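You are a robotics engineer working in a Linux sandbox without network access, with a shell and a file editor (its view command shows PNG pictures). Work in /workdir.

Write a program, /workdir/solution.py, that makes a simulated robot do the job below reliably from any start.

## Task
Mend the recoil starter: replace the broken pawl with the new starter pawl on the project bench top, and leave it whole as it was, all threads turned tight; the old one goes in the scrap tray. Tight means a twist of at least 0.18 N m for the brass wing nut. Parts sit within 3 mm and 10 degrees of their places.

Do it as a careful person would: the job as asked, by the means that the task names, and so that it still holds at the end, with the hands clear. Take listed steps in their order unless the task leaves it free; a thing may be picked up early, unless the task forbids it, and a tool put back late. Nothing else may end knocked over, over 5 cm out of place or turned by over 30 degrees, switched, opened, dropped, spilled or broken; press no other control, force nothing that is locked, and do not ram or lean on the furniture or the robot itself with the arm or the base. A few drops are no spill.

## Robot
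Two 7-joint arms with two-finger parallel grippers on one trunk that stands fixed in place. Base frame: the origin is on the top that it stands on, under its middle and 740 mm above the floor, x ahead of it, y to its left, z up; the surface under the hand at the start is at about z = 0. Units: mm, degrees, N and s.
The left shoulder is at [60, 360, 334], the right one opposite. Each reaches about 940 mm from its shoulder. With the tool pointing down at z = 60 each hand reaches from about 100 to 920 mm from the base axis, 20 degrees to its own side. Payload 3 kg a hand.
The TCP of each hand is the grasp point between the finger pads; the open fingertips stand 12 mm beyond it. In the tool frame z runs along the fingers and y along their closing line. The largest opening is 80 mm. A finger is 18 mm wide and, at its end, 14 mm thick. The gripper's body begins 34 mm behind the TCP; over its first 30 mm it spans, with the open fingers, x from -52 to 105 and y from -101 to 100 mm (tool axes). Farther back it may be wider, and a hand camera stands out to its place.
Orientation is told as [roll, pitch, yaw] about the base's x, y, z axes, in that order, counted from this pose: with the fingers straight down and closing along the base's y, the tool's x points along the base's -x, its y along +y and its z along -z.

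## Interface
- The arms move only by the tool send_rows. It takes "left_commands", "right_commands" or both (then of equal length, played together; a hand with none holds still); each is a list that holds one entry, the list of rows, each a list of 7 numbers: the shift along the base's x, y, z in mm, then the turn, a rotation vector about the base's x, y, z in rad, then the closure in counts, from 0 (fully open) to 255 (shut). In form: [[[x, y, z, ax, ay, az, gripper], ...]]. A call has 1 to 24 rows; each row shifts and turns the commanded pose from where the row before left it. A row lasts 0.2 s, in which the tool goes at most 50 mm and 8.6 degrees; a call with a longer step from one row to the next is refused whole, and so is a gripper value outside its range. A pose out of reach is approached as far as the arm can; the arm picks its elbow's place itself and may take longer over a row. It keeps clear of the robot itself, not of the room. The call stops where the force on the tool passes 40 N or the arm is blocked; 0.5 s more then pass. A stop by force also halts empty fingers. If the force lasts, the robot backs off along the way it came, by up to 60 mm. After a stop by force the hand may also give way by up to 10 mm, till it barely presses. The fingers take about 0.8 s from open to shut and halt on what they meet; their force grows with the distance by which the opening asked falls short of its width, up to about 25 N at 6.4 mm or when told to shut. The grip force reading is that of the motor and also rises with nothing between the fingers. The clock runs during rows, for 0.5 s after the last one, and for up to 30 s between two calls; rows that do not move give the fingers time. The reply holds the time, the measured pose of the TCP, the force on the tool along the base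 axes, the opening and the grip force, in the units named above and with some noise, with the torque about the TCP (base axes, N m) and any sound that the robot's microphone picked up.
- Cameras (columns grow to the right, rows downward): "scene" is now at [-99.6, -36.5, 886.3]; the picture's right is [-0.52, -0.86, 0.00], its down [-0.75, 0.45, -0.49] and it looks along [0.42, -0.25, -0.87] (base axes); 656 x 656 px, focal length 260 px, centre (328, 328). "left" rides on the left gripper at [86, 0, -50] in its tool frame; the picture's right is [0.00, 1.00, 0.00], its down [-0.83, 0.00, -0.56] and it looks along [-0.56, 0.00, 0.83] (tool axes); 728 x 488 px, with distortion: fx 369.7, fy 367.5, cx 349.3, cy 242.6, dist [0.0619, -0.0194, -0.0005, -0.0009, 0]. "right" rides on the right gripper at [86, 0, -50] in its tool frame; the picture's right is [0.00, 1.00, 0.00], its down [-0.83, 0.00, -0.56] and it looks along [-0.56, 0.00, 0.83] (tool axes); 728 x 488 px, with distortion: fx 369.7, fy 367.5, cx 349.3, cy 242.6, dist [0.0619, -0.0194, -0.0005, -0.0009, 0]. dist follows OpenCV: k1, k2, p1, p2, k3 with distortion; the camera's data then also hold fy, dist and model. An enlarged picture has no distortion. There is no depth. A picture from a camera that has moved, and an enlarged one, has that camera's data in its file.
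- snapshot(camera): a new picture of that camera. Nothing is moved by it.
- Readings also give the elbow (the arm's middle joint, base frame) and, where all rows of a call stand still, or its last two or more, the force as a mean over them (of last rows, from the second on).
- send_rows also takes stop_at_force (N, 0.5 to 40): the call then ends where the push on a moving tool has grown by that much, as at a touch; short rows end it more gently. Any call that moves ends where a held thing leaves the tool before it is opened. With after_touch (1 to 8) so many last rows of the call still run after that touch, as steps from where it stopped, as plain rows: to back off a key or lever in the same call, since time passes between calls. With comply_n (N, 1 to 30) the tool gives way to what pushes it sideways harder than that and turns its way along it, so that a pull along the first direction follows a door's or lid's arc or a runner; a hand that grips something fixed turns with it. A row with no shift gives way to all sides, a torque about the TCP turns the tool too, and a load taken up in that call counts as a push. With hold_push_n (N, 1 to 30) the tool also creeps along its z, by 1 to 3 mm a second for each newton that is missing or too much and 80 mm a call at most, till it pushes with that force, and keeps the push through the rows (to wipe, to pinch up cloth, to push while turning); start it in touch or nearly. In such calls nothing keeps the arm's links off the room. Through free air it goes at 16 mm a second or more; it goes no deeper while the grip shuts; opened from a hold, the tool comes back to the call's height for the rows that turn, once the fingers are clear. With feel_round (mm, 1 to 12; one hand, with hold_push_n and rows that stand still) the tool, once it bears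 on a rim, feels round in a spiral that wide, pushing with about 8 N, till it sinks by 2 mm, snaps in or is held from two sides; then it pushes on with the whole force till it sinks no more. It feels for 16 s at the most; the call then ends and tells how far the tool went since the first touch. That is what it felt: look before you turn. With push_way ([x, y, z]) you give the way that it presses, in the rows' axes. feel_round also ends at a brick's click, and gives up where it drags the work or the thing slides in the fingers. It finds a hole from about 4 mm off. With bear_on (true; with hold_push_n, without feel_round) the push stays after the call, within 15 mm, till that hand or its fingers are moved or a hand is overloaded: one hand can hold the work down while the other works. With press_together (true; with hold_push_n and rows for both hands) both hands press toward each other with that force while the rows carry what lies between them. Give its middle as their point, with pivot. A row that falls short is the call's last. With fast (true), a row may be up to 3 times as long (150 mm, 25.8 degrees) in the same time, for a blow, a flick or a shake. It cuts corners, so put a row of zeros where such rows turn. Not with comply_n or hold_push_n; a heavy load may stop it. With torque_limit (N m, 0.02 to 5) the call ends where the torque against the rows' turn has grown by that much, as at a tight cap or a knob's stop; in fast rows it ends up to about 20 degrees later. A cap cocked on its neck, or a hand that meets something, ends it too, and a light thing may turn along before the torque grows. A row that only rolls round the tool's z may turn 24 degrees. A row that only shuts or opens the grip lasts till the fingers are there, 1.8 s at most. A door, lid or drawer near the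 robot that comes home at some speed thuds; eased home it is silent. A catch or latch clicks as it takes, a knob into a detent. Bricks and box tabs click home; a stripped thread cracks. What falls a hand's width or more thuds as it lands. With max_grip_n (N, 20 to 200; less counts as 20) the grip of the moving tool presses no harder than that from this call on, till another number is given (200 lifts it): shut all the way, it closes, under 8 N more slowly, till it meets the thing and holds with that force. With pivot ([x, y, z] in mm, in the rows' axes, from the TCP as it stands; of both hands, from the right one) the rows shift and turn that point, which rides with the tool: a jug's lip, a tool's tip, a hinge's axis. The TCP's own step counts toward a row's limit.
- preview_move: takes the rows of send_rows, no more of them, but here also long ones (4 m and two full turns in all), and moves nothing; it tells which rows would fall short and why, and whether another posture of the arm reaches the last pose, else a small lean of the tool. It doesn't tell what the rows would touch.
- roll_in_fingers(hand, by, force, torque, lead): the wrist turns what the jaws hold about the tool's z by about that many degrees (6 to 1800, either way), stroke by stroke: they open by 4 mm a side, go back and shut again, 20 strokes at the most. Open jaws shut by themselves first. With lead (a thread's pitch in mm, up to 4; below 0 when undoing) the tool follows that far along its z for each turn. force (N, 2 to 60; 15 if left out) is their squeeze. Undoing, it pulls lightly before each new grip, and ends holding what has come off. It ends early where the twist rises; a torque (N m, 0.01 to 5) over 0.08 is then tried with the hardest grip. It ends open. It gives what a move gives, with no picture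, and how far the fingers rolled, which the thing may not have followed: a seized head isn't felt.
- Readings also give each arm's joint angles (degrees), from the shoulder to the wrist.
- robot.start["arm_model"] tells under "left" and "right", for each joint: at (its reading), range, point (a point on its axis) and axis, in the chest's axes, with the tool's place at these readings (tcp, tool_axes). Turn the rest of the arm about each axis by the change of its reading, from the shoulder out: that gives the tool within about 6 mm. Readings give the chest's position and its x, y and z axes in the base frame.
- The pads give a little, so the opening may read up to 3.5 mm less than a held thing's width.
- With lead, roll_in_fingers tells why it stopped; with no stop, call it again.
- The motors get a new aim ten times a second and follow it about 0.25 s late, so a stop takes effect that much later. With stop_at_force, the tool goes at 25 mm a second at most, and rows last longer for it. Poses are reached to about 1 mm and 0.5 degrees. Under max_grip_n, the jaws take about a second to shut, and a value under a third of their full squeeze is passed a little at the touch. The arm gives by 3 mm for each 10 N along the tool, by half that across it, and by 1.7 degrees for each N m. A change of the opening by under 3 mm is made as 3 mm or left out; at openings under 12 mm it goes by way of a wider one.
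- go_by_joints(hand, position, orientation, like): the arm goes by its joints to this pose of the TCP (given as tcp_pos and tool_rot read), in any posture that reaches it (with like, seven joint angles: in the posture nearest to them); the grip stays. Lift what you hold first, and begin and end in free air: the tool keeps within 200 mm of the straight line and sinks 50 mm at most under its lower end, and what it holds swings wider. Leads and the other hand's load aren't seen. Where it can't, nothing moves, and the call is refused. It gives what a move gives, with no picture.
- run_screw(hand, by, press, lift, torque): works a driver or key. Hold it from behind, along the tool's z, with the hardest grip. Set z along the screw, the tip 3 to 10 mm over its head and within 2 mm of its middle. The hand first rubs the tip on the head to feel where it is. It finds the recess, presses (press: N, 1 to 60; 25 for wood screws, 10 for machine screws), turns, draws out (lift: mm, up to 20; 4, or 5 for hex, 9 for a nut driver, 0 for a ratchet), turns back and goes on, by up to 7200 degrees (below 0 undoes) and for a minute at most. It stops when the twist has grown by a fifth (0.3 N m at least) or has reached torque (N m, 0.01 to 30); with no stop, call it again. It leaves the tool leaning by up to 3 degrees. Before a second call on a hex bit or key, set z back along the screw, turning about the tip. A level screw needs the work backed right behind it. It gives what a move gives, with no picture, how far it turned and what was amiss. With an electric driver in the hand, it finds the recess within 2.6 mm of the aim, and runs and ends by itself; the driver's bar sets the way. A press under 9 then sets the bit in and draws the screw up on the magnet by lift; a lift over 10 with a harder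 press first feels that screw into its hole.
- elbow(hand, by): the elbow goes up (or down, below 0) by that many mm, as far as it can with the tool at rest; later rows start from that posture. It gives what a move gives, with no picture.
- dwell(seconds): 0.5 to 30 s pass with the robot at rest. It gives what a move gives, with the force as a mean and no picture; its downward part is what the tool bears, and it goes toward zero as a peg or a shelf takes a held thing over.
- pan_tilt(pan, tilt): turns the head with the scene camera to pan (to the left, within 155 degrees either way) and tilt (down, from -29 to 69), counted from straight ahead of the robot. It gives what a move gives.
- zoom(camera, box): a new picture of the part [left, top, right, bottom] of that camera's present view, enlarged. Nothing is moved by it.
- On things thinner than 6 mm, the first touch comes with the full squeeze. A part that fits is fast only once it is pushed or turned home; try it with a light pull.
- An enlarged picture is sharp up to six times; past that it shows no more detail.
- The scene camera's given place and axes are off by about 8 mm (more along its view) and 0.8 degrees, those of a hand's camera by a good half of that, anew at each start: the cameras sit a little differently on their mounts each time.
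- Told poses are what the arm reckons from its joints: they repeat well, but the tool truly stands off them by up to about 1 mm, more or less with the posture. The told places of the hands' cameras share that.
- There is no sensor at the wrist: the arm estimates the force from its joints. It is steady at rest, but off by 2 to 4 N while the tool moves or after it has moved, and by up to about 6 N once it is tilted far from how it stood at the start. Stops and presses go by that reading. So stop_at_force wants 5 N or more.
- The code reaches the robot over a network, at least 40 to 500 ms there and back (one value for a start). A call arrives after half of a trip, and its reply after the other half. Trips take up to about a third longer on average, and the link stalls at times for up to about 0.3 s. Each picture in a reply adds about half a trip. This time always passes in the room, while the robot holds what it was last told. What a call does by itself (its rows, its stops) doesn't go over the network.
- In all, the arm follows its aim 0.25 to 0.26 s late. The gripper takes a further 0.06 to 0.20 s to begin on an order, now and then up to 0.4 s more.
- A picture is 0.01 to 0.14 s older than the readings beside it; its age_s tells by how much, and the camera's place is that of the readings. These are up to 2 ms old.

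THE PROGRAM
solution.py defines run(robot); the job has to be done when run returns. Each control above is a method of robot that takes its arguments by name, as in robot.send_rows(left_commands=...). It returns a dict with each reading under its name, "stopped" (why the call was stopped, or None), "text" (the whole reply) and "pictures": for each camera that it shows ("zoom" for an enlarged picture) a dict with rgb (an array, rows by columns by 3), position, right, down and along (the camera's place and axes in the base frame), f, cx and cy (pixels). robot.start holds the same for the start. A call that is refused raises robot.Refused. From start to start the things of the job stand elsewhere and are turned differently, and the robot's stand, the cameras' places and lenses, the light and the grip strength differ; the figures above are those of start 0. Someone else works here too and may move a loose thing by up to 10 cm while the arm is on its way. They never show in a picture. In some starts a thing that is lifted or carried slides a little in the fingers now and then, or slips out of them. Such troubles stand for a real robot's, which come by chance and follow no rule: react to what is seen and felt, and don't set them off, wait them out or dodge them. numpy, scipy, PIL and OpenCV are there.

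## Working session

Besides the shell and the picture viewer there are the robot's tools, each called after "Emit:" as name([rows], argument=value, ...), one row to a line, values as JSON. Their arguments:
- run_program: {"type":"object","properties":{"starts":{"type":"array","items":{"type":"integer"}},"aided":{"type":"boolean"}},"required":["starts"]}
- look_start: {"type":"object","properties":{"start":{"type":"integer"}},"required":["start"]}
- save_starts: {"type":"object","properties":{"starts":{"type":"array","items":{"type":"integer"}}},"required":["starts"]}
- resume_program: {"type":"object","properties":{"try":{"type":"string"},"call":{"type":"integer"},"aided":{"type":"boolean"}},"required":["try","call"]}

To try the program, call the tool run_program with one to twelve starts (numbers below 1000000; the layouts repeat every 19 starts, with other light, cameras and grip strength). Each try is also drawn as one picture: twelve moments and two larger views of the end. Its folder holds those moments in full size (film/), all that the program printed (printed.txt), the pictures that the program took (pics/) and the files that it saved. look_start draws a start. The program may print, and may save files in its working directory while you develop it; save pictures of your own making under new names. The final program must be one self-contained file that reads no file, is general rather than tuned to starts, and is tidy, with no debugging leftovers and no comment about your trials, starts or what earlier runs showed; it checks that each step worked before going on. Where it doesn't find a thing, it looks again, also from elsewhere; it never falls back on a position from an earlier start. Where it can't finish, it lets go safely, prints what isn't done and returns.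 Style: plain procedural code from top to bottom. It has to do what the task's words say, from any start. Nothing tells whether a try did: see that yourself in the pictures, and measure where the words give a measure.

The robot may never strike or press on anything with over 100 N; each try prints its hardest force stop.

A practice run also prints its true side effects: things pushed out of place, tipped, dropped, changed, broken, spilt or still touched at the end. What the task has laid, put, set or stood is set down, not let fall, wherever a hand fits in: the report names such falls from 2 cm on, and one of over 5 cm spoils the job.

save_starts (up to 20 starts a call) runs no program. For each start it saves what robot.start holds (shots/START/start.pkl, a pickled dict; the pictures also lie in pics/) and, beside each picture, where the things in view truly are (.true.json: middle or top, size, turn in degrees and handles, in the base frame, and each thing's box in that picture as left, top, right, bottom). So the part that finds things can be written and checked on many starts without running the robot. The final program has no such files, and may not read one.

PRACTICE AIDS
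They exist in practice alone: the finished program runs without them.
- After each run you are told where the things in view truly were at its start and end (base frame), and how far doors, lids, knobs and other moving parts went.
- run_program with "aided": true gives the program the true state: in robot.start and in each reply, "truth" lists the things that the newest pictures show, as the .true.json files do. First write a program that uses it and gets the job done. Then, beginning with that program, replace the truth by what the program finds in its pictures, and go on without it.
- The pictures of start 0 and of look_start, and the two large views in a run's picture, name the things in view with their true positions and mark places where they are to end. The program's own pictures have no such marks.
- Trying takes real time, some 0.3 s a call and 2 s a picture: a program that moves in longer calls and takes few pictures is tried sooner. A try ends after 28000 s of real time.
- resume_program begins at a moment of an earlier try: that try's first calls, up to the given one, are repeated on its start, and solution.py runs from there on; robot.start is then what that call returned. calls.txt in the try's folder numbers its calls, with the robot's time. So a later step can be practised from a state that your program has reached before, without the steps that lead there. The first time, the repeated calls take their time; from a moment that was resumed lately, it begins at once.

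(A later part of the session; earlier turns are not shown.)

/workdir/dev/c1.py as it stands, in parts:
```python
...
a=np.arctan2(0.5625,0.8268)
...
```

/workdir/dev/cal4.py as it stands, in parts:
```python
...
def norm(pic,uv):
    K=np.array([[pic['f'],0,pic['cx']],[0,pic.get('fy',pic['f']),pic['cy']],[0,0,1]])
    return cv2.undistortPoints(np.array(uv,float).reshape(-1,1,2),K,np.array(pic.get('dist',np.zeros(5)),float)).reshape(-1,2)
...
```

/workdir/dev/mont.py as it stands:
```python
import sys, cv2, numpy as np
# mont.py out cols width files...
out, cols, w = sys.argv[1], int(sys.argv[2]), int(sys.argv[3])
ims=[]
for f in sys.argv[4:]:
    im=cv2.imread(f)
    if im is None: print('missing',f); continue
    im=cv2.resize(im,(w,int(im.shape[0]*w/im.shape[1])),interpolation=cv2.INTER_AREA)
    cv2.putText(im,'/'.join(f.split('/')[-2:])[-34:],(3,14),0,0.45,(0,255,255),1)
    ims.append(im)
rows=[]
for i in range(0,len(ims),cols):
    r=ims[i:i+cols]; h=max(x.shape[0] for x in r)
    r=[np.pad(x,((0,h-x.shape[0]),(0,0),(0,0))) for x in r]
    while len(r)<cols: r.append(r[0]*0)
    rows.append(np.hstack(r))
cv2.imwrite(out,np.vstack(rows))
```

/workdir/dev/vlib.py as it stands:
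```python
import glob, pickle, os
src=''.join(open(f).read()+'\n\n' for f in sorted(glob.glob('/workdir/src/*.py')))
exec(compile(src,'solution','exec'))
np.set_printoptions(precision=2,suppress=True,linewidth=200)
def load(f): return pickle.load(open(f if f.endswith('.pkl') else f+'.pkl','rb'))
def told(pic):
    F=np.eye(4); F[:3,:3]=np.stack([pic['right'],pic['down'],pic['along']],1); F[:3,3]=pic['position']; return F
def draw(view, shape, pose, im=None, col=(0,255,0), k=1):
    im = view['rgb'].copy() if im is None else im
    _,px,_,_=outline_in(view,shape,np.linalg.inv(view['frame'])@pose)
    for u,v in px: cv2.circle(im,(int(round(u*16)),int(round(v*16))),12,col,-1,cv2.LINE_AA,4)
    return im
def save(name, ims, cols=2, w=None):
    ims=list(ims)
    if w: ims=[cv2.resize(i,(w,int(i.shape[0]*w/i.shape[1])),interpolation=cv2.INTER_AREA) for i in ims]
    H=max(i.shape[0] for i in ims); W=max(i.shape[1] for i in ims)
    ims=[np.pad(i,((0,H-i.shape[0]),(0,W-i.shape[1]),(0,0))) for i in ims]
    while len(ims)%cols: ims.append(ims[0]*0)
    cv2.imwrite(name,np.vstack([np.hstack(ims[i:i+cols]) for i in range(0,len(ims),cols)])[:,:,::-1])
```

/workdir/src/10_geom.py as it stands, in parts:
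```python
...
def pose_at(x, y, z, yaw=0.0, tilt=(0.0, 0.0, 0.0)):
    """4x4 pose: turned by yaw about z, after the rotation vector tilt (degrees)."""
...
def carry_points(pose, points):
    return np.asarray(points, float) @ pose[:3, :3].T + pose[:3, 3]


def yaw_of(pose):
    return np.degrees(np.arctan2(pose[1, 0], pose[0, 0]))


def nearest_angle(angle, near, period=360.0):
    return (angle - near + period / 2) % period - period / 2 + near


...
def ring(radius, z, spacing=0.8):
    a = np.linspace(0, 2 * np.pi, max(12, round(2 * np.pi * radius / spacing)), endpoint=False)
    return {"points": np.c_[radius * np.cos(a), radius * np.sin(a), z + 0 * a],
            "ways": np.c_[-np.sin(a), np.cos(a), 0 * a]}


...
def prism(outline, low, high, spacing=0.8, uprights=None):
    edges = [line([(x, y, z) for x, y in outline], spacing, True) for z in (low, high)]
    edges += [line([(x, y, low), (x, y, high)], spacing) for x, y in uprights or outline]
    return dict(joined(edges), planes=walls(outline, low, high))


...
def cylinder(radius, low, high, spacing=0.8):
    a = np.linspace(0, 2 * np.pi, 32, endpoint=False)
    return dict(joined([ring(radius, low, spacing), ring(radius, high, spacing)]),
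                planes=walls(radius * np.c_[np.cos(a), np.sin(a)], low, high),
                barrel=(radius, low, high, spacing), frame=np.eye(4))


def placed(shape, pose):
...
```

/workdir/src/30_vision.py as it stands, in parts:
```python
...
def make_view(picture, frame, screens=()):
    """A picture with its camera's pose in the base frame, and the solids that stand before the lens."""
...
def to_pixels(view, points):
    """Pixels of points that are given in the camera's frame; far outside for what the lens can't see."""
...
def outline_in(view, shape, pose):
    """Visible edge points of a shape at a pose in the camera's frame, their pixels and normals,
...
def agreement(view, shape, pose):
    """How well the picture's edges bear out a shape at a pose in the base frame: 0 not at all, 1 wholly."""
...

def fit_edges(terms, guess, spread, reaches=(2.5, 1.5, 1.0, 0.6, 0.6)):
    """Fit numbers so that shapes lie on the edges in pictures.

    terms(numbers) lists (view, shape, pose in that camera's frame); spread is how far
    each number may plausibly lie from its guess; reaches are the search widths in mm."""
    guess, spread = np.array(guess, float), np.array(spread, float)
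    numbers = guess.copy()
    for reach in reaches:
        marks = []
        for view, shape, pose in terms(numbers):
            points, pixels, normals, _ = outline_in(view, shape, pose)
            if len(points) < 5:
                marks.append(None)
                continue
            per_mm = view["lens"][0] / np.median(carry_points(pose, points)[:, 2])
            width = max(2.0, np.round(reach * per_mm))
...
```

View /workdir/pics/a.png

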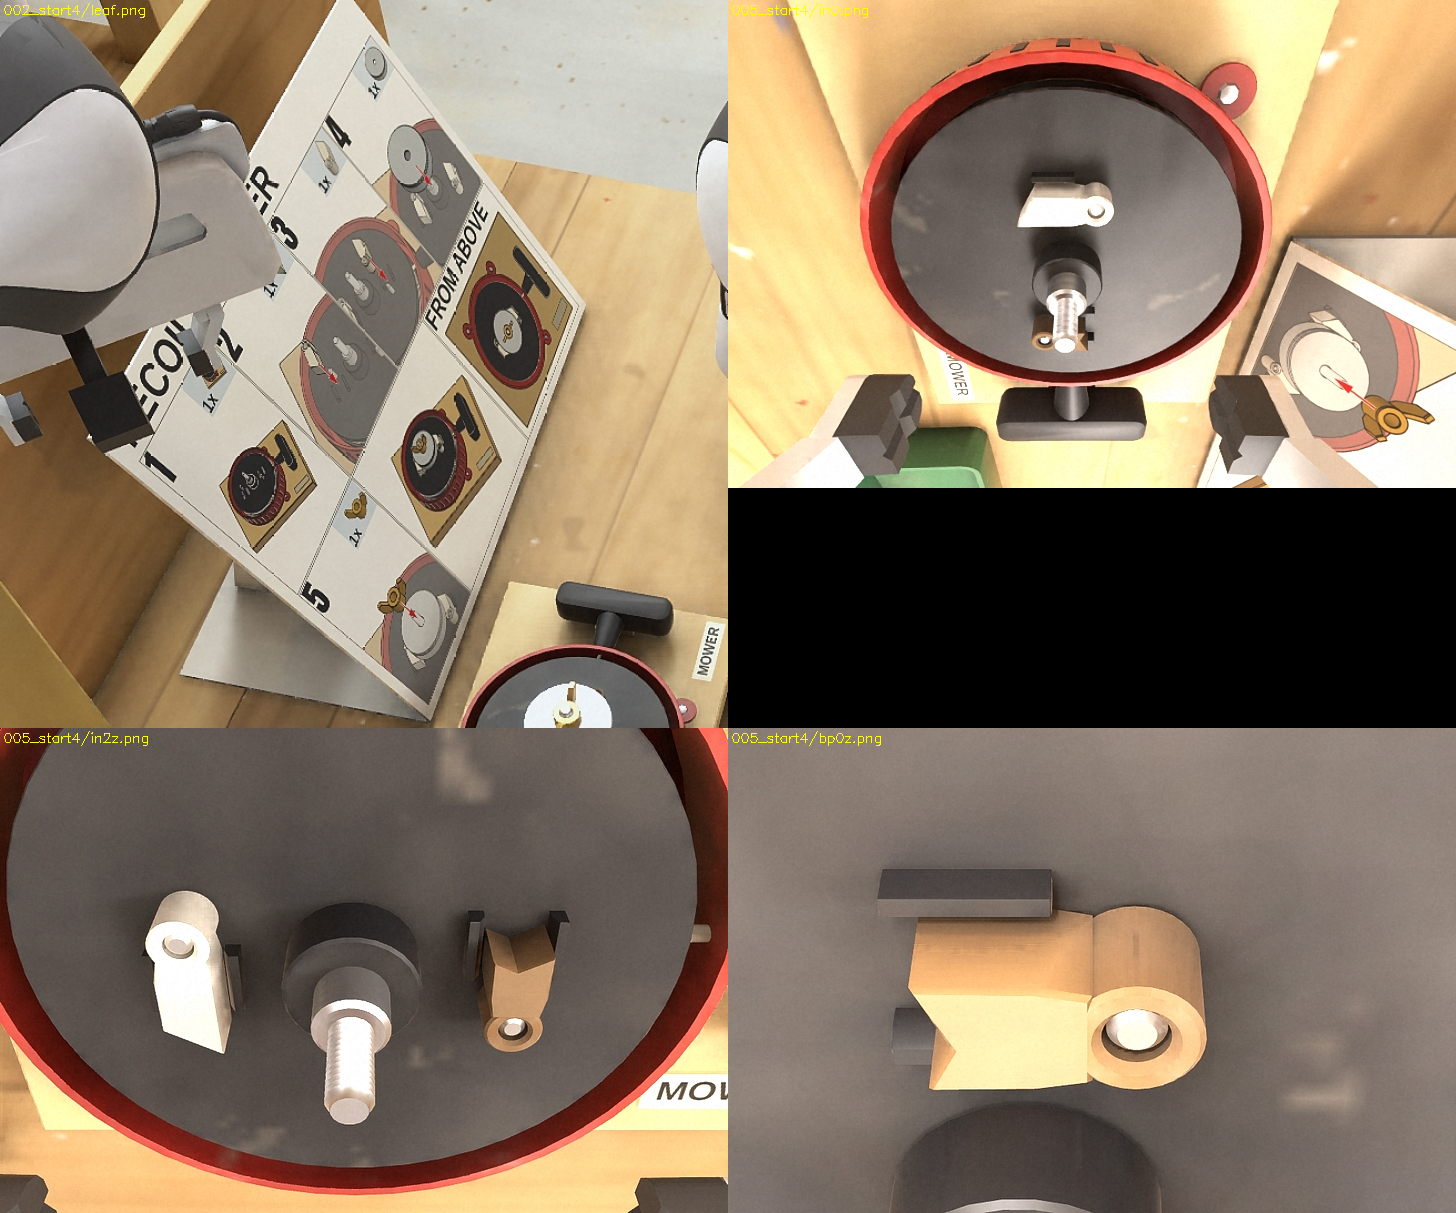

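View /workdir/pics/b.png

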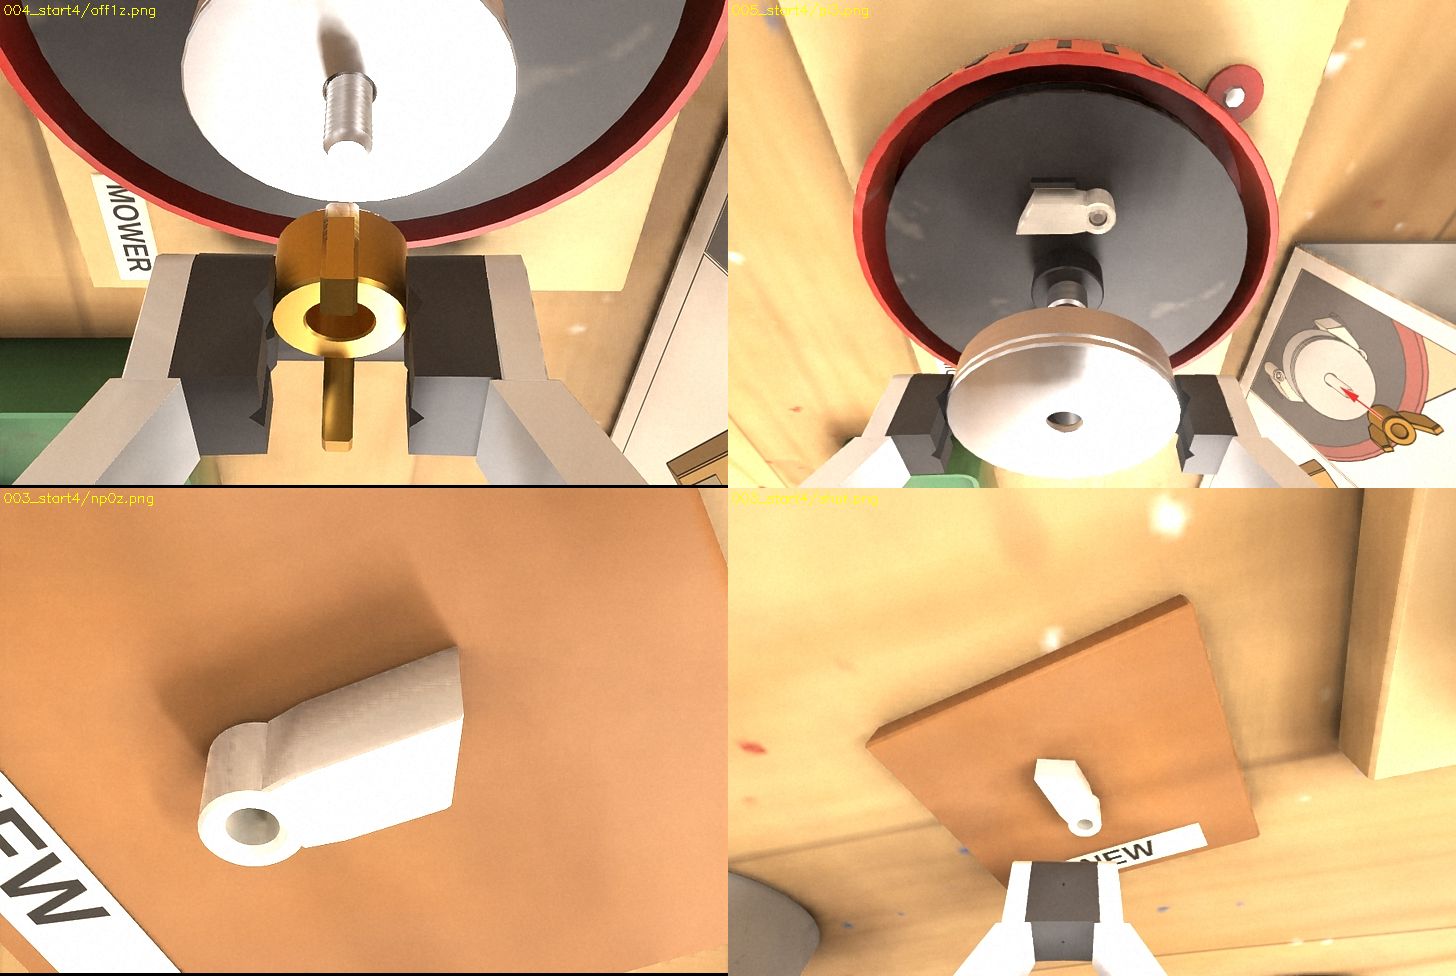

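```bash
cd /workdir; cat dev/c2.py; tail -30 runs/004_start4/printed.txt; tail -3 runs/005_start4/calls.txt; grep -n "" runs/005_start4/calls.txt | sed -n '95,140p' | cut -c1-150
```

```text
import sys; sys.path.insert(0,'dev')
from c1 import *
SS=[0,8,9,11,15,16]
data={}
for s in SS:
    names=['v0','v1','v2','v3','v4','v5','v1z','v2z','v3z','v5z']
    pics=[load(f'runs/006_start{s}/{n}') for n in names]
    t=[x for x in pics[0]['truth'] if x['name']=='guide plate'][0]
    fr=[tool(p)@MOUNT for p in pics]
    data[s]=dict(V=[make_view(p,f) for p,f in zip(pics,fr)],fr=fr,x=np.array([0]*6+[*t['centre'][:2],t['yaw']],float),t=t)
CORE=placed(PLATE[:1],pose_at(0,0,PLATE_Z))+placed(NUT,pose_at(0,0,NUT_Z))+placed(PAWL,SEATS[1])+placed(STUMP,SEATS[0])
rings=dict(reel=[65.5,49],inner=[71,52],outer=[74,52],ptop=[28.8,73.7],pbot=[29,62],ntop=[8.5,84.6],nbore=[4.3,84.7],stud=[2.5,88])
def cal(d,sh,reach):
    d['x']=fit_edges(lambda x:[(v,sh,np.linalg.inv(f@off(x))@pose_at(x[6],x[7],0,x[8])) for v,f in zip(d['V'],d['fr'])],d['x'],[5,5,5,.5,.5,.5,5,5,5],reach)
for d in data.values():
    cal(d,[cylinder(29,62,73.7,1.5),ring(65.5,49,3)],(10,8,6,4,3)); cal(d,CORE+[ring(65.5,49,3)],(3,2,1.5,1,.6))
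for it in range(3):
    for k,(R,z) in rings.items():
        sh=[ring(R,0,max(.8,R/25))]
        out=[]
        for d in data.values():
            x=d['x']
            scr=[cylinder(29,62,73.7)] if k in('reel','inner','outer','pbot') else []
            def terms(y):
                o=[]
                for v,f in zip(d['V'],d['fr']):
                    P=np.linalg.inv(f@off(x))@pose_at(x[6],x[7],0,x[8])
                    o.append((dict(v,screens=placed(scr,P)),sh,P@pose_at(0,0,y[1])@np.diag([y[0]/R,y[0]/R,1,1])))
                return o
            out.append(fit_edges(terms,[R,z],[2,2],(1.2,.8,.5,.5)))
        rings[k]=np.median(out,0)
        if it==2: print(k,rings[k],np.array(out).T.round(2).tolist())
    for s,d in data.items():
        cal(d,CORE+[ring(*rings[k],3) for k in('reel','inner','outer')],(1.5,1,.6))
        if it==2:
            x=d['x']; sh=CORE+[ring(*rings[k],3) for k in('reel','inner','outer')]
            per=np.array([fit_edges(lambda y:[(v,sh,np.linalg.inv(f@off(x))@pose_at(y[0],y[1],y[2],y[3]))],[x[6],x[7],0,x[8]],[3,3,3,3],(1.5,1,.6))-[x[6],x[7],0,x[8]] for v,f in zip(d['V'],d['fr'])])
            print(s,x,d['t']['centre'],d['t']['yaw'],np.sqrt((per**2).mean(0)), per[:,2])
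pickle.dump({s:d['x'] for s,d in data.items()},open('dev/cal6.pkl','wb'))
chest axes: [[1.0, 0.0, 0.0], [0.0, 1.0, 0.0], [0.0, 0.0, 1.0]]
head pan, tilt: [-29.2, 60.8]
up t 203.8 [367.6, -177.8, 163.4] [-0.3, 0.1, -42.0] F [0.6, -0.7, 0.6] T [0.11, 0.01, 0.0] w 16.7 g 27.2 [58.4, 24.2, 1.9, 111.6, -0.6, 44.2, 18.6] None
[0, 0, 0] [367.8, -178.0, 163.4] [-0.3, 0.1, -42.0] [0.4, -0.6, 0.5]
[0, 0, 0] [367.8, -178.0, 163.4] [-0.3, 0.1, -42.0] [0.5, -0.6, 0.5]
[0.3, 0, 0] [368.5, -178.4, 163.3] [-0.3, 0.1, -42.0] [0.2, -0.3, 0.8]
[0.3, 0, 0] [368.5, -178.5, 163.4] [-0.3, 0.1, -42.0] [0.2, -0.3, 0.8]
[0.3, 0, 0] [368.5, -178.5, 163.4] [-0.3, 0.1, -42.0] [0.2, -0.2, 0.8]
[0.3, 0, 0] [368.5, -178.5, 163.4] [-0.3, 0.1, -42.0] [0.2, -0.3, 0.8]
[-0.3, 0, 0] [368.5, -178.5, 163.4] [-0.3, 0.1, -42.0] [0.2, -0.2, 0.8]
[-0.3, 0, 0] [368.5, -178.5, 163.4] [-0.3, 0.1, -42.0] [0.2, -0.3, 0.8]
[-0.3, 0, 0] [368.5, -178.5, 163.4] [-0.3, 0.1, -42.0] [0.2, -0.4, 0.7]
[-0.3, 0, 0] [368.5, -178.5, 163.4] [-0.3, 0.1, -42.0] [0.2, -0.4, 0.7]
[0, 0.3, 0] [367.5, -178.0, 163.2] [-0.3, 0.1, -42.0] [0.8, -0.8, 0.4]
[0, 0.3, 0] [367.5, -178.0, 163.2] [-0.3, 0.1, -42.0] [0.9, -0.8, 0.5]
[0, 0.3, 0] [368.4, -177.1, 163.2] [-0.3, 0.1, -42.0] [1.4, -0.4, 1.2]
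[0, -0.3, 0] [368.4, -177.1, 163.1] [-0.3, 0.1, -42.0] [1.4, -0.4, 1.1]
[0, -0.3, 0] [367.6, -178.2, 163.2] [-0.3, 0.1, -42.0] [1.6, -1.0, 1.1]
[0, -0.3, 0] [367.7, -178.2, 163.2] [-0.3, 0.1, -42.0] [1.7, -1.0, 1.1]
[0, 0, -0.3] [367.7, -178.2, 163.2] [-0.3, 0.1, -42.0] [1.6, -1.0, 1.1]
[0, 0, -0.3] [367.7, -178.2, 163.2] [-0.3, 0.1, -42.0] [1.7, -0.9, 1.1]
[0, 0, -0.3] [367.7, -178.2, 163.2] [-0.3, 0.1, -42.0] [1.7, -0.9, 1.1]
[0, 0, -5] [367.9, -178.1, 157.6] [-0.3, 0.1, -42.0] [0.5, 0.7, 0.7]
[0, 0, -5] [367.8, -178.2, 152.0] [-0.3, 0.1, -42.0] [0.5, 0.2, -0.1]
[0, 0, 5] [367.8, -178.4, 157.4] [-0.3, 0.1, -42.0] [0.8, 1.4, 0.9]
[0, 0, 5] [367.6, -178.2, 162.6] [-0.3, 0.1, -42.0] [0.7, 1.7, -0.8]
[5, 0, 0] [372.9, -177.9, 162.1] [-0.3, 0.1, -42.0] [1.6, 1.3, -1.5]
[-5, 0, 0] [367.9, -178.1, 163.0] [-0.3, 0.0, -42.0] [0.3, 0.2, -1.9]
[0, 5, 0] [368.7, -173.4, 162.5] [-0.3, 0.0, -41.9] [0.8, 2.0, -1.5]
[0, -5, 0] [368.2, -178.5, 162.3] [-0.3, 0.1, -42.0] [0.3, 1.6, -1.3]
157 287.1 s send_rows
158 287.6 s snapshot
159 288.3 s zoom
95:95 197.7 s zoom
96:96 200.9 s send_rows
97:97 201.4 s snapshot
98:98 202.1 s zoom
99:99 204.7 s send_rows
100:100 206.3 s send_rows
101:101 209.0 s send_rows
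102:102 209.5 s snapshot
103:103 210.2 s zoom
104:104 212.1 s send_rows
105:105 213.4 s send_rows
106:106 213.9 s snapshot
107:107 214.7 s zoom
108:108 218.5 s send_rows
109:109 218.9 s snapshot
110:110 219.7 s zoom
111:111 224.5 s send_rows
112:112 226.4 s send_rows
113:113 226.9 s snapshot
114:114 227.7 s zoom
115:115 229.1 s send_rows
116:116 231.0 s send_rows
117:117 231.5 s snapshot
118:118 232.2 s zoom
119:119 234.5 s send_rows
120:120 235.0 s snapshot
121:121 235.7 s zoom
122:122 240.3 s send_rows
123:123 240.8 s snapshot
124:124 241.6 s zoom
125:125 244.2 s send_rows
126:126 245.7 s send_rows
127:127 248.6 s send_rows
128:128 249.1 s snapshot
129:129 249.8 s zoom
130:130 251.6 s send_rows
131:131 253.0 s send_rows
132:132 253.5 s snapshot
133:133 254.3 s zoom
134:134 255.9 s send_rows
135:135 256.4 s snapshot
136:136 259.1 s send_rows
137:137 259.5 s snapshot
138:138 260.3 s zoom
139:139 262.7 s send_rows
140:140 263.2 s snapshot
```

```bash
cd /workdir; python dev/mont.py pics/a.png 2 728 runs/006_start0/fz.png runs/006_start8/fz.png runs/006_start9/rf.png runs/006_start9/tray.png runs/006_start11/sc.png runs/006_start15/v0.png
```

```text
(no output)
```

View /workdir/pics/a.png

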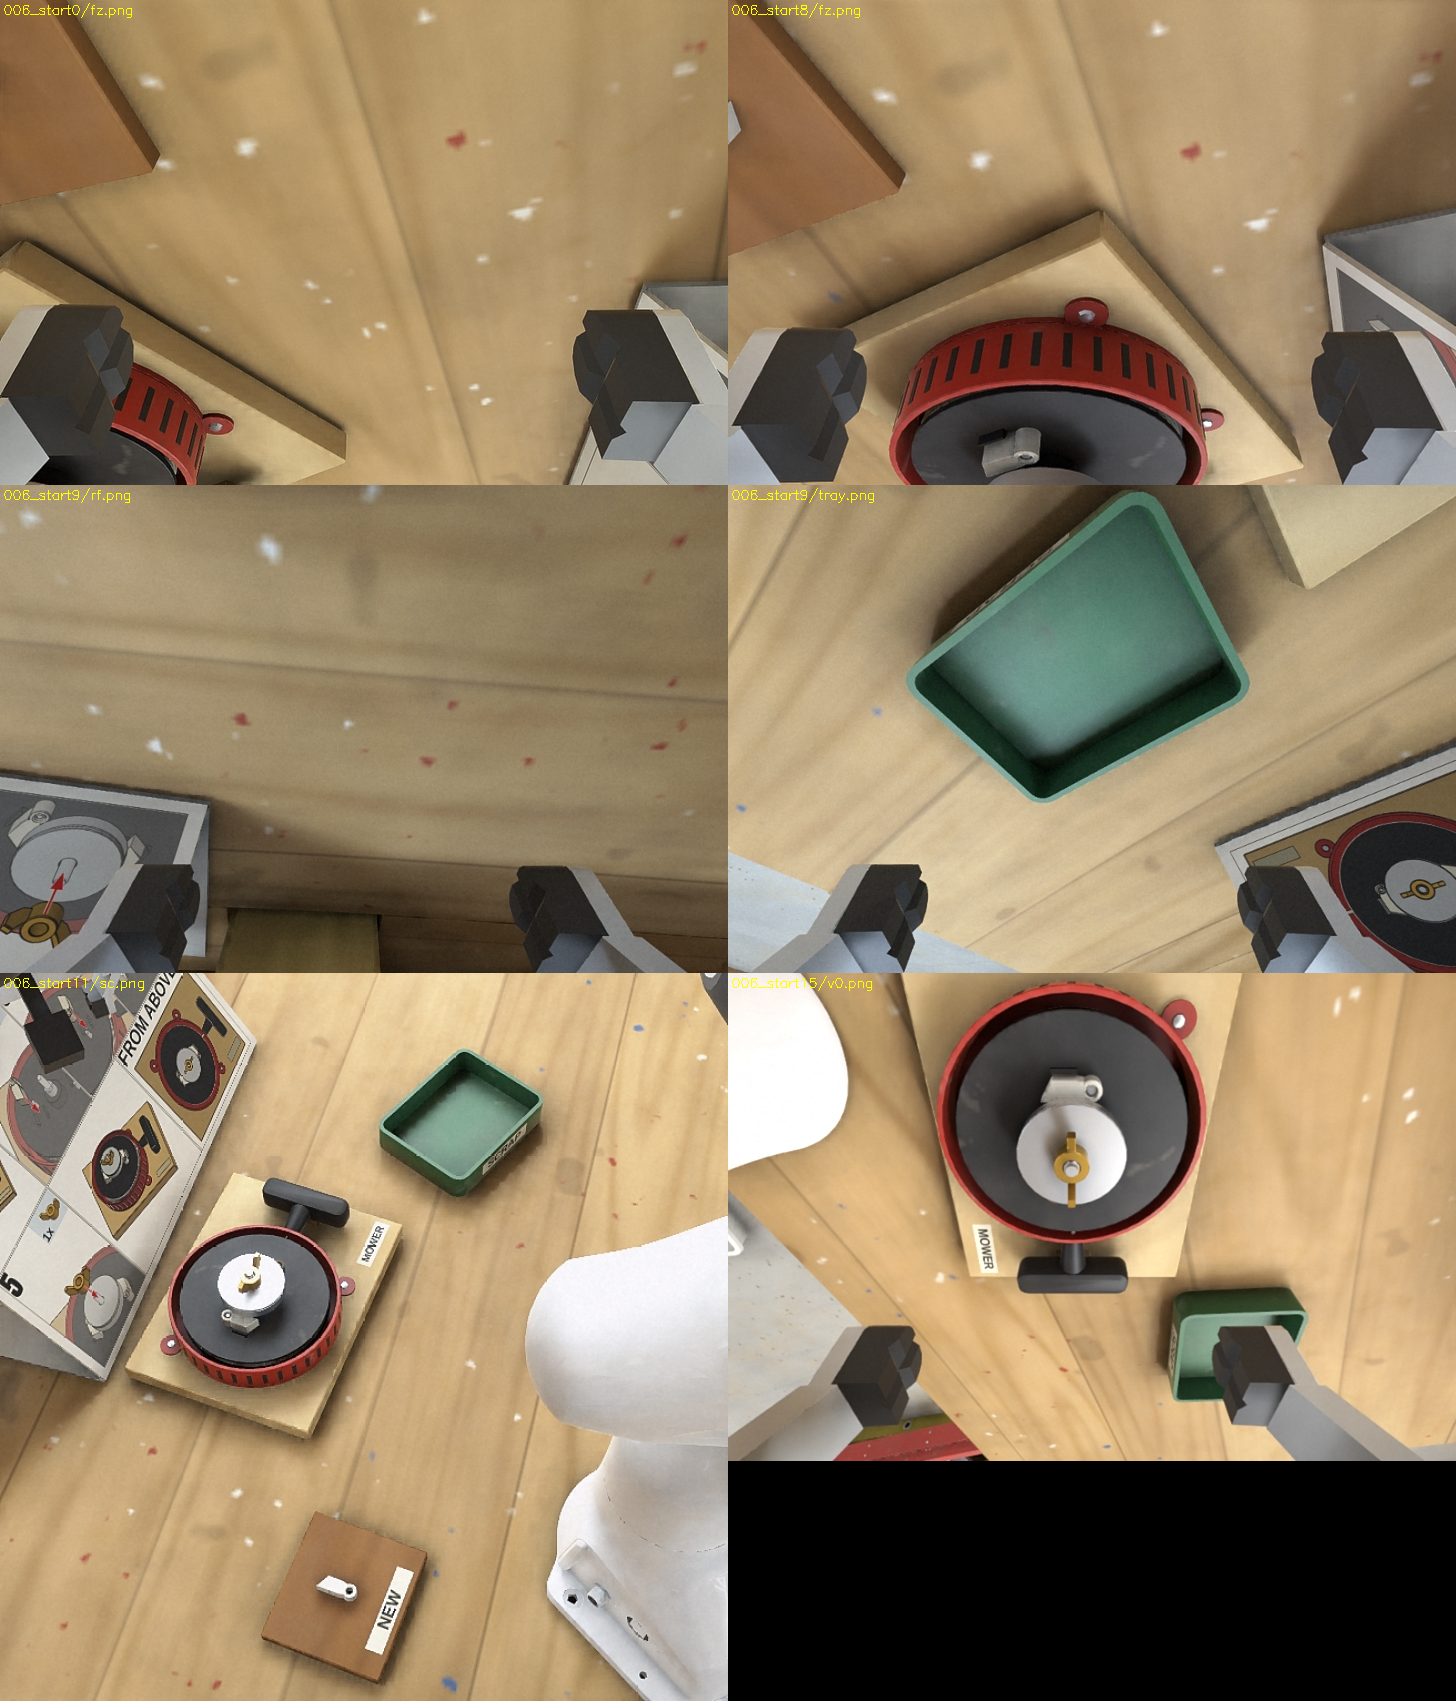

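```bash
cd /workdir; cat > src/20_parts.py <<'EOF'
# ---------------------------------------------------------------- the things, in mm

REEL_Z, PLATE_Z, NUT_Z, STUD_TOP = 49.0, 62.0, 74.0, 88.0
PAWL_HEIGHT = 11.0
SEATS = [pose_at(31, -10, REEL_Z), pose_at(-31, 10, REEL_Z, 180)]

EYE = [cylinder(5.5, 0, PAWL_HEIGHT), ring(2.75, PAWL_HEIGHT - 0.8)]
PAWL = EYE + [prism([(4.5, 3.2), (5.3, 8), (5.3, 19.5), (-5.3, 25.5), (-5.3, 8), (-4.5, 3.2)], 0, PAWL_HEIGHT,
                    uprights=[(5.3, 19.5), (-5.3, 25.5)])]
STUMP = EYE + [prism([(4.5, 3.2), (5.3, 8), (5.3, 17.5), (-0.8, 14), (-0.8, 3.2)], 0, PAWL_HEIGHT,
                     uprights=[(5.3, 17.5)]),
               prism([(-0.8, 3.2), (-0.8, 14), (-5.3, 16.5), (-5.3, 8), (-4.5, 3.2)], 0, PAWL_HEIGHT,
                     uprights=[(-5.3, 16.5)])]
PLATE = [cylinder(28.8, 0, 11.3, 1.5), ring(4.6, 11.8)]
WING = placed([prism([(8, 1), (13, 3), (18.5, 9.5), (18.5, 17.5), (14.5, 18), (8, 9.5)], -1.8, 1.8)],
              pose_at(0, 0, 0, 0, (90, 0, 0)))
NUT = [cylinder(8.6, 0, 10.6), ring(4.65, 10.7)] + WING + placed(WING, pose_at(0, 0, 0, 180))
HOUSING = [ring(65.68, REEL_Z, 3), ring(72.45, 50, 3), ring(75.56, 49.62, 3)]
SPINDLE = [cylinder(13, REEL_Z, 59), cylinder(7, 59, 71), cylinder(3.9, 71, 87), ring(3, 88.1)]
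EOF
cat > src/40_motion.py <<'EOF'
# ---------------------------------------------------------------- moving the hands
# A hand's pose is that of its TCP, with z up and the camera behind (at -x) while the fingers point down.

MIDDLE_YAW = {"left": -100.0, "right": 0.0}
STILL = [0.0] * 6


def hand_pose(job, hand):
    now = job["now"]
    pose = pose_at(*now[hand + "_tcp_pos"])
    pose[:3, :3] = Rotation.from_euler("xyz", now[hand + "_tool_rot"], degrees=True).as_matrix()
    return pose


def send(job, hand, rows, width=None, **options):
    """Play rows of shift and turn with the jaws at an opening; returns why the robot stopped, if it did."""
    if width is not None:
        job["width"][hand] = width
    closure = float(np.clip(255 * (1 - job["width"][hand] / 80), 0, 255))
    rows = [[*map(float, row), closure] for row in rows]
    for first in range(0, len(rows), 24):
        job["now"] = job["robot"].send_rows(**{hand + "_commands": [rows[first:first + 24]]}, **options)
        if job["now"]["stopped"]:
            break
    return job["now"]["stopped"]


def rows_between(hand, start, goal, step=35.0):
    """Rows along a straight line, the wrist turning the way that stays within its range."""
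    yaws = [nearest_angle(yaw_of(pose), MIDDLE_YAW[hand]) for pose in (start, goal)]
    leans = [Rotation.from_matrix((pose_at(0, 0, 0, -yaw) @ pose)[:3, :3]).as_rotvec(degrees=True)
             for yaw, pose in zip(yaws, (start, goal))]
    shift = goal[:3, 3] - start[:3, 3]
    turn = np.hypot(yaws[1] - yaws[0], np.linalg.norm(leans[1] - leans[0]))
    count = int(max(1, np.ceil(np.linalg.norm(shift) / step), np.ceil(turn / 7.5)))
    turns = [pose_at(0, 0, 0, yaws[0] + t * (yaws[1] - yaws[0]), leans[0] + t * (leans[1] - leans[0]))[:3, :3]
             for t in np.linspace(0, 1, count + 1)]
    return [[*shift / count, *Rotation.from_matrix(b @ a.T).as_rotvec()] for a, b in zip(turns, turns[1:])]


def move(job, hand, *poses, width=None, step=35.0, **options):
    """Go through poses on straight lines and come to rest."""
    rows = []
    for start, goal in zip((hand_pose(job, hand), *poses), poses):
        rows += rows_between(hand, start, goal, step)
    return send(job, hand, rows + [STILL], width, **options)


def raised(pose, by):
    return pose_at(0, 0, by) @ pose


def settle(job, hand, goal, within=0.25):
    """Bring the hand exactly over a pose. Small steps stick in the joints, so each try comes down from above."""
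    for _ in range(5):
        here = hand_pose(job, hand)
        miss = np.linalg.inv(goal) @ here
        if (np.hypot(*(here - goal)[:2, 3]) < within and abs(miss[2, 3]) < 1
                and Rotation.from_matrix(miss[:3, :3]).magnitude() < 0.008):
            return
        move(job, hand, raised(goal, 6), goal, step=3)


def grip(job, hand, width):
    send(job, hand, [STILL], width)
    return job["now"][hand + "_width"]
EOF
cat > src/35_camera.py <<'EOF'
MOUNT = pose_at(-86, 0, 50)
MOUNT[:3, :3] = Rotation.from_euler("zy", [-90, 180 - 34.23], degrees=True).as_matrix() @ np.diag([-1, -1, 1])
EOF
python - <<'EOF'
import sys; sys.path.insert(0,'dev')
from vlib import *
print(MOUNT)
import c1; print(np.diag([-1,1,-1,1])@c1.MOUNT)
EOF
```

```text
[[  0.     0.83   0.56 -86.  ]
 [  1.    -0.    -0.     0.  ]
 [  0.     0.56  -0.83  50.  ]
 [  0.     0.     0.     1.  ]]
[[  0.     0.83   0.56 -86.  ]
 [  1.     0.     0.     0.  ]
 [  0.     0.56  -0.83  50.  ]
 [  0.     0.     0.     1.  ]]
```

```bash
cd /workdir; cat > src/35_camera.py <<'EOF'
MOUNT = pose_at(-86, 0, 50, 90, (145.77, 0, 0))


def fingers_at(width):
    finger = [box(-9.5, 9.5, width / 2 - 0.3, width / 2 + 15, -12.5, 12, 50),
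              box(-12, 12, width / 2 + 4, width / 2 + 60, 2, 60, 50)]
    return finger + placed(finger, pose_at(0, 0, 0, 180))


def look(job, hand, at=None, half=0.0):
    """A view from a hand's camera; with a point, enlarged to that many mm either side of it."""
    mount = job["mount"][hand]
    frame = hand_pose(job, hand) @ mount
    if at is None:
        picture = job["robot"].snapshot(camera=hand)["pictures"][hand]
    else:
        lens = job["lens"][hand]
        point = carry_points(np.linalg.inv(frame), [at])
        size = np.array(lens["rgb"].shape[1::-1])
        reach = size / 2 * np.clip(half * lens["lens"][0] / max(point[0, 2], 1) / (size[1] / 2), 1 / 6, 1)
        middle = np.clip(to_pixels(lens, point)[0], reach, size - reach)
        corners = [int(round(v)) for v in (*(middle - reach), *(middle + reach))]
        picture = job["robot"].zoom(camera=hand, box=corners)["pictures"]["zoom"]
    view = make_view(picture, frame, placed(fingers_at(job["now"][hand + "_width"]), np.linalg.inv(mount)))
    view["hand"] = hand_pose(job, hand)
    return view


def calibrate(job, hand, views, shape, pose, reaches):
    """Fit the camera's place on the hand and a thing's place on the bench to views from several sides."""
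    old = np.linalg.inv(MOUNT) @ job["mount"][hand]
    old = [*old[:3, 3], *Rotation.from_matrix(old[:3, :3]).as_rotvec(degrees=True)]

    def mount(n):
        return MOUNT @ pose_at(*n[:3], 0, n[3:6])

    def terms(n):
        return [(view, shape, np.linalg.inv(view["hand"] @ mount(n)) @ pose @ pose_at(n[6], n[7], 0, n[8]))
                for view in views]

    numbers = fit_edges(terms, [0] * 9, [4, 4, 4, 0.5, 0.5, 0.5, 10, 10, 5], reaches, old + [0, 0, 0])
    job["mount"][hand] = mount(numbers)
    for view in views:
        view["frame"] = view["hand"] @ job["mount"][hand]
    return pose @ pose_at(numbers[6], numbers[7], 0, numbers[8])


def shifted(pose, n):
    """A pose shifted and turned by up to six numbers: x, y, z, yaw and two tilts, in the base frame's axes."""
    x, y, z, yaw, roll, pitch = np.pad(n, (0, 6 - len(n)))
    moved = pose_at(0, 0, 0, yaw, (roll, pitch, 0)) @ pose
    moved[:3, 3] = pose[:3, 3] + (x, y, z)
    return moved


def refine(views, shape, pose, spread=(5, 5, 0.5, 8), reaches=(2.5, 1.5, 1.0, 0.6, 0.6)):
    """The pose near a given one at which a shape fits the views best, and how well it fits."""
    backs = [np.linalg.inv(view["frame"]) for view in views]

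    def terms(n):
        return [(view, shape, back @ shifted(pose, n)) for view, back in zip(views, backs)]

    pose = shifted(pose, fit_edges(terms, np.zeros(len(spread)), spread, reaches))
    return pose, np.mean([agreement(view, shape, pose) for view in views])
EOF
python - <<'EOF'
import re
s=open('/workdir/src/30_vision.py').read()
s=s.replace("def fit_edges(terms, guess, spread, reaches=(2.5, 1.5, 1.0, 0.6, 0.6)):","def fit_edges(terms, guess, spread, reaches, start=None):")
s=s.replace("    numbers = guess.copy()\n","    numbers = np.array(guess if start is None else start, float)\n")
open('/workdir/src/30_vision.py','w').write(s)
EOF
cat > dev/dbg.py <<'EOF'
# ---- development helpers
import pickle
np.set_printoptions(precision=2, suppress=True, linewidth=200)
_look = look
N = [0]
LOG = open('log.txt', 'w')
def log(*a): print(*a, file=LOG, flush=True)
def look(job, hand, at=None, half=0.0):
    v = _look(job, hand, at, half)
    N[0] += 1
    v['n'] = N[0]
    cv2.imwrite('v%03d.png' % N[0], v['rgb'][:, :, ::-1])
    pickle.dump(dict(hand=v['hand'], side=hand, mount=job['mount'][hand], lens=v['lens'], dist=v['dist'], width=job['now'][hand + '_width'], truth=job['now'].get('truth')), open('v%03d.pkl' % N[0], 'wb'))
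    return v
def pp(p):
    return '(%.2f %.2f %.2f | %.1f tilt %.1f)' % (*p[:3, 3], yaw_of(p), np.degrees(np.arccos(np.clip(p[2, 2], -1, 1))))
def B(job, tag='', hand='left', out=None):
    r = job['now']
    (out or print)(tag, 't', r['clock'], r[hand+'_tcp_pos'], r[hand+'_tool_rot'], 'F', r[hand+'_contact_force'], 'T', r[hand+'_torque'], 'w', r[hand+'_width'], 'q3', r[hand+'_joint angles'][2], (r['stopped'] or '')[:110])
def truth(job, name):
    t = job['now']['truth']
    t = t['things'] if isinstance(t, dict) else t
    return [x for x in t if x['name'] == name]
def tr(job, *names):
    for n in names: print('    ', n, [(t['centre'], t['yaw'], t['tilt']) for t in truth(job, n)])
def show(v, *pairs):
    im = v['rgb'].copy()
    for shape, pose in pairs:
        _, px, _, _ = outline_in(v, shape, np.linalg.inv(v['frame']) @ pose)
        for u, w in px: cv2.circle(im, (int(round(u * 16)), int(round(w * 16))), 12, (0, 255, 0), -1, cv2.LINE_AA, 4)
    cv2.imwrite('d%03d.png' % v['n'], im[:, :, ::-1])
def new_job(robot):
    pic = dict(rgb=np.zeros((488, 728, 3), np.uint8), lens=(369.7, 367.5, 349.3, 242.6), dist=[0.0619, -0.0194, -0.0005, -0.0009, 0])
    job = dict(robot=robot, now=robot.start, mount=dict(left=MOUNT, right=MOUNT), lens=dict(left=pic, right=pic), width=dict(left=80, right=80))
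    return job
EOF
cat > dev/e6.py <<'EOF'
def run(robot):
    job = new_job(robot); L = 'left'
    send(job, L, [STILL]); B(job)
    print(job['now']['left_joint angles'], job['now']['left_elbow'])
    st = pose_at(368, -178, 0, -42)
    OPEN = HOUSING + SPINDLE + placed(PAWL, SEATS[1]) + placed(STUMP, SEATS[0])
    views = []
    for dx, dy, z, yaw in [(0, 0, 190, -42), (0, 0, 125, 15), (-50, -40, 125, -42), (30, 50, 140, -42), (0, 0, 125, -75), (0, 0, 125, -165)]:
        move(job, L, pose_at(368 + dx, -178 + dy, z, yaw)); views.append(look(job, L))
    B(job); job['now'] = robot.elbow(hand=L, by=100); B(job, 'elbow'); print(job['now']['left_joint angles'], job['now']['left_elbow'])
    st = calibrate(job, L, views, HOUSING[:1] + SPINDLE, st, (8, 6, 4, 3))
    st = calibrate(job, L, views, OPEN, st, (2.5, 1.5, 1, .6, .6))
    print(pp(st), pp(job['mount'][L]), np.array([agreement(v, OPEN, st) for v in views]))
    for v in views: show(v, (OPEN, st))
    for yaw in (-165, -100, -42, 15):
        move(job, L, pose_at(368, -178, 112, yaw)); v = look(job, L, (368, -178, 65), 32); show(v, (OPEN, st))
    seat = st @ SEATS[0]
    g = seat @ pose_at(0, 6, 18)
    move(job, L, raised(g, 45), width=36); move(job, L, raised(g, 10)); settle(job, L, raised(g, 10)); B(job, 'over'); print(pp(g))
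    v = look(job, L, g[:3, 3] - (0, 0, 10), 22); show(v, (OPEN, st))
    move(job, L, g, step=2, stop_at_force=6); B(job, 'down')
    grip(job, L, 0); B(job, 'shut'); tr(job, 'broken pawl', 'recoil starter')
    v = look(job, L, g[:3, 3] - (0, 0, 10), 22); show(v, (OPEN, st))
    held = np.linalg.inv(hand_pose(job, L)) @ seat
    move(job, L, raised(g, 16), step=2, stop_at_force=8); B(job, 'up'); tr(job, 'broken pawl', 'recoil starter')
    move(job, L, raised(g, 45))
    v = look(job, L, g[:3, 3] + (0, 0, 35), 22); p, a = refine([v], STUMP, hand_pose(job, L) @ held, (3, 3, 1, 8, 5, 5)); show(v, (STUMP, p)); print(pp(held), pp(np.linalg.inv(hand_pose(job, L)) @ p), a)
    move(job, L, pose_at(320, 40, 115, -42), pose_at(320, 40, 28, -42)); B(job)
    move(job, L, pose_at(320, 40, 12, -42), step=1.5, stop_at_force=6); B(job, 'touch'); 
    grip(job, L, 36); move(job, L, pose_at(320, 40, 60, -42)); look(job, L, (320, 40, 5), 25); tr(job, 'broken pawl')
    move(job, L, pose_at(320, 40, 120, -42))
    for yaw in (15, -42, -100, -165):
        move(job, L, seat @ pose_at(0, 5, 58, yaw + 42)); v = look(job, L, seat[:3, 3] + (5, 5, 5), 20); show(v, (OPEN, st))
    move(job, L, pose_at(368, -178, 125, -42))
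    pickle.dump(dict(mount=job['mount'], st=st), open('state.pkl', 'wb'))
EOF
cat > dev/mk.sh <<'EOF'
#!/bin/bash
cd /workdir; : > solution.py
for f in src/*.py "$@"; do cat $f >> solution.py; printf '\n\n' >> solution.py; done
python -m py_compile solution.py
EOF
chmod +x dev/mk.sh; dev/mk.sh dev/dbg.py dev/e6.py
```

```text
(no output)
```

Emit:
resume_program(try="005_start4", call=157, aided=true)

```text
start 4: the program ran to its end; ended at 377 s after 50 calls; force stops 0; side effects: none; picture: runs/007_start4/film.png
truly, at the start (base frame, mm): recoil starter middle [385.0, -194.0, 44.0], turned -42.0 degrees; starter pawl middle [345.0, -158.0, 55.0], turned 138.0 degrees; guide plate middle [368.0, -179.0, 68.0], turned -42.0 degrees; starter pawl middle [185.0, -107.0, 18.0], turned -35.0 degrees; brass wing nut middle [368.0, -179.0, 83.0], turned -42.0 degrees; broken pawl middle [389.0, -203.0, 55.0], turned -42.0 degrees; scrap tray inside top [486.0, -448.0, 4.0], turned -41.0 degrees; scrap tray middle [486.0, -448.0, 15.0], turned -41.0 degrees; leaflet middle [677.0, -175.0, 133.0], turned -42.0 degrees; parts board middle [182.0, -112.0, 6.0], turned -35.0 degrees
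truly, at the end (base frame, mm): recoil starter middle [385.0, -192.0, 44.0], turned -42.0 degrees; starter pawl middle [345.0, -157.0, 55.0], turned 138.0 degrees; guide plate middle [199.0, 40.0, 6.0], turned -90.0 degrees; starter pawl middle [185.0, -107.0, 18.0], turned -35.0 degrees; brass wing nut middle [280.0, -21.0, 9.0], turned 89.0 degrees; broken pawl middle [319.0, 40.0, 6.0], turned -43.0 degrees; scrap tray inside top [486.0, -448.0, 4.0], turned -41.0 degrees; parts board middle [182.0, -112.0, 6.0], turned -35.0 degrees; leaflet middle [677.0, -175.0, 133.0], turned -42.0 degrees; scrap tray middle [486.0, -448.0, 15.0], turned -41.0 degrees
 t 288.3 [388.9, -200.9, 105.3] [0.1, 0.2, -42.3] F [-0.2, 0.4, -1.2] T [0.03, -0.1, 0.05] w 79.4 q3 10.6 
[49.8, 35.3, 10.6, 103.9, -9.1, 41.9, 23.1] [209.0, 160.0, 545.1]
 t 307.2 [368.2, -178.2, 124.6] [0.1, 0.1, -164.7] F [-1.4, -1.2, -1.4] T [0.14, -0.12, -0.05] w 79.4 q3 34.0 
elbow t 309.3 [368.0, -178.3, 124.5] [0.0, 0.1, -164.6] F [-0.6, -1.3, -0.2] T [0.16, -0.08, -0.01] w 79.4 q3 28.8 
[32.9, 32.0, 28.8, 111.1, -22.4, 42.3, -89.9] [231.0, 201.8, 563.9]
(368.17 -178.10 0.00 | -41.3 tilt 0.0) (-89.46 3.43 48.80 | 90.2 tilt 145.6) [0.81 0.81 0.83 0.8  0.82 0.86]
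over t 335.4 [389.0, -201.7, 77.3] [0.0, 0.0, -41.4] F [-1.8, 2.4, -0.9] T [-0.19, -0.18, 0.0] w 35.7 q3 5.7 
(388.82 -201.56 67.00 | -41.3 tilt 0.0)
down t 338.5 [389.0, -202.2, 66.6] [-0.1, 0.0, -41.4] F [-1.4, 1.4, -1.3] T [-0.09, -0.36, 0.16] w 35.7 q3 5.6 
shut t 340.1 [389.0, -202.2, 66.7] [-0.1, 0.0, -40.9] F [-1.2, 1.6, -1.2] T [-0.15, -0.21, 0.21] w 22.0 q3 5.5 
     broken pawl [([389.0, -201.0, 55.0], -42.0, 0)]
     recoil starter [([385.0, -192.0, 44.0], -42.0, 0)]
up t 343.8 [389.5, -200.9, 82.6] [-0.1, 0.0, -41.4] F [0.0, -0.4, -0.6] T [0.09, 0.15, 0.11] w 22.0 q3 5.8 
     broken pawl [([389.0, -200.0, 71.0], -42.0, 0)]
     recoil starter [([385.0, -192.0, 44.0], -42.0, 0)]
(-0.59 -5.60 -17.71 | -0.4 tilt 0.1) (-0.55 -5.50 -18.18 | -2.8 tilt 1.7) 0.8976102679910866
 t 349.4 [320.8, 40.3, 27.6] [0.3, 0.1, -42.1] F [1.3, 0.4, 0.6] T [-0.03, 0.11, 0.22] w 22.0 q3 1.8 
touch t 352.2 [320.0, 39.5, 17.7] [0.3, 0.1, -42.1] F [-0.6, 1.1, 1.5] T [-0.07, -0.1, 0.05] w 21.7 q3 1.4 stopped in row 9 (left hand): the force on the tool changed by as much as was asked; the commanded pose now li
     broken pawl [([319.0, 40.0, 6.0], -43.0, 0)]
```

```bash
cd /workdir/runs/007_start4; ls; python ../../dev/mont.py ../../pics/a.png 2 728 d007.png d009.png d011.png d012.png d013.png v014.png;  python ../../dev/mont.py ../../pics/b.png 2 728 v015.png v016.png d017.png v018.png
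```

```text
calls.txt
d001.png
d002.png
d003.png
d004.png
d005.png
d006.png
d007.png
d008.png
d009.png
d010.png
d011.png
d012.png
d013.png
d015.png
d016.png
d017.png
d018.png
film
film.png
log.txt
pics
printed.txt
solution.py
state.pkl
v001.pkl
v001.png
v002.pkl
v002.png
v003.pkl
v003.png
v004.pkl
v004.png
v005.pkl
v005.png
v006.pkl
v006.png
v007.pkl
v007.png
v008.pkl
v008.png
v009.pkl
v009.png
v010.pkl
v010.png
v011.pkl
v011.png
v012.pkl
v012.png
v013.pkl
v013.png
v014.pkl
v014.png
v015.pkl
v015.png
v016.pkl
v016.png
v017.pkl
v017.png
v018.pkl
v018.png
```

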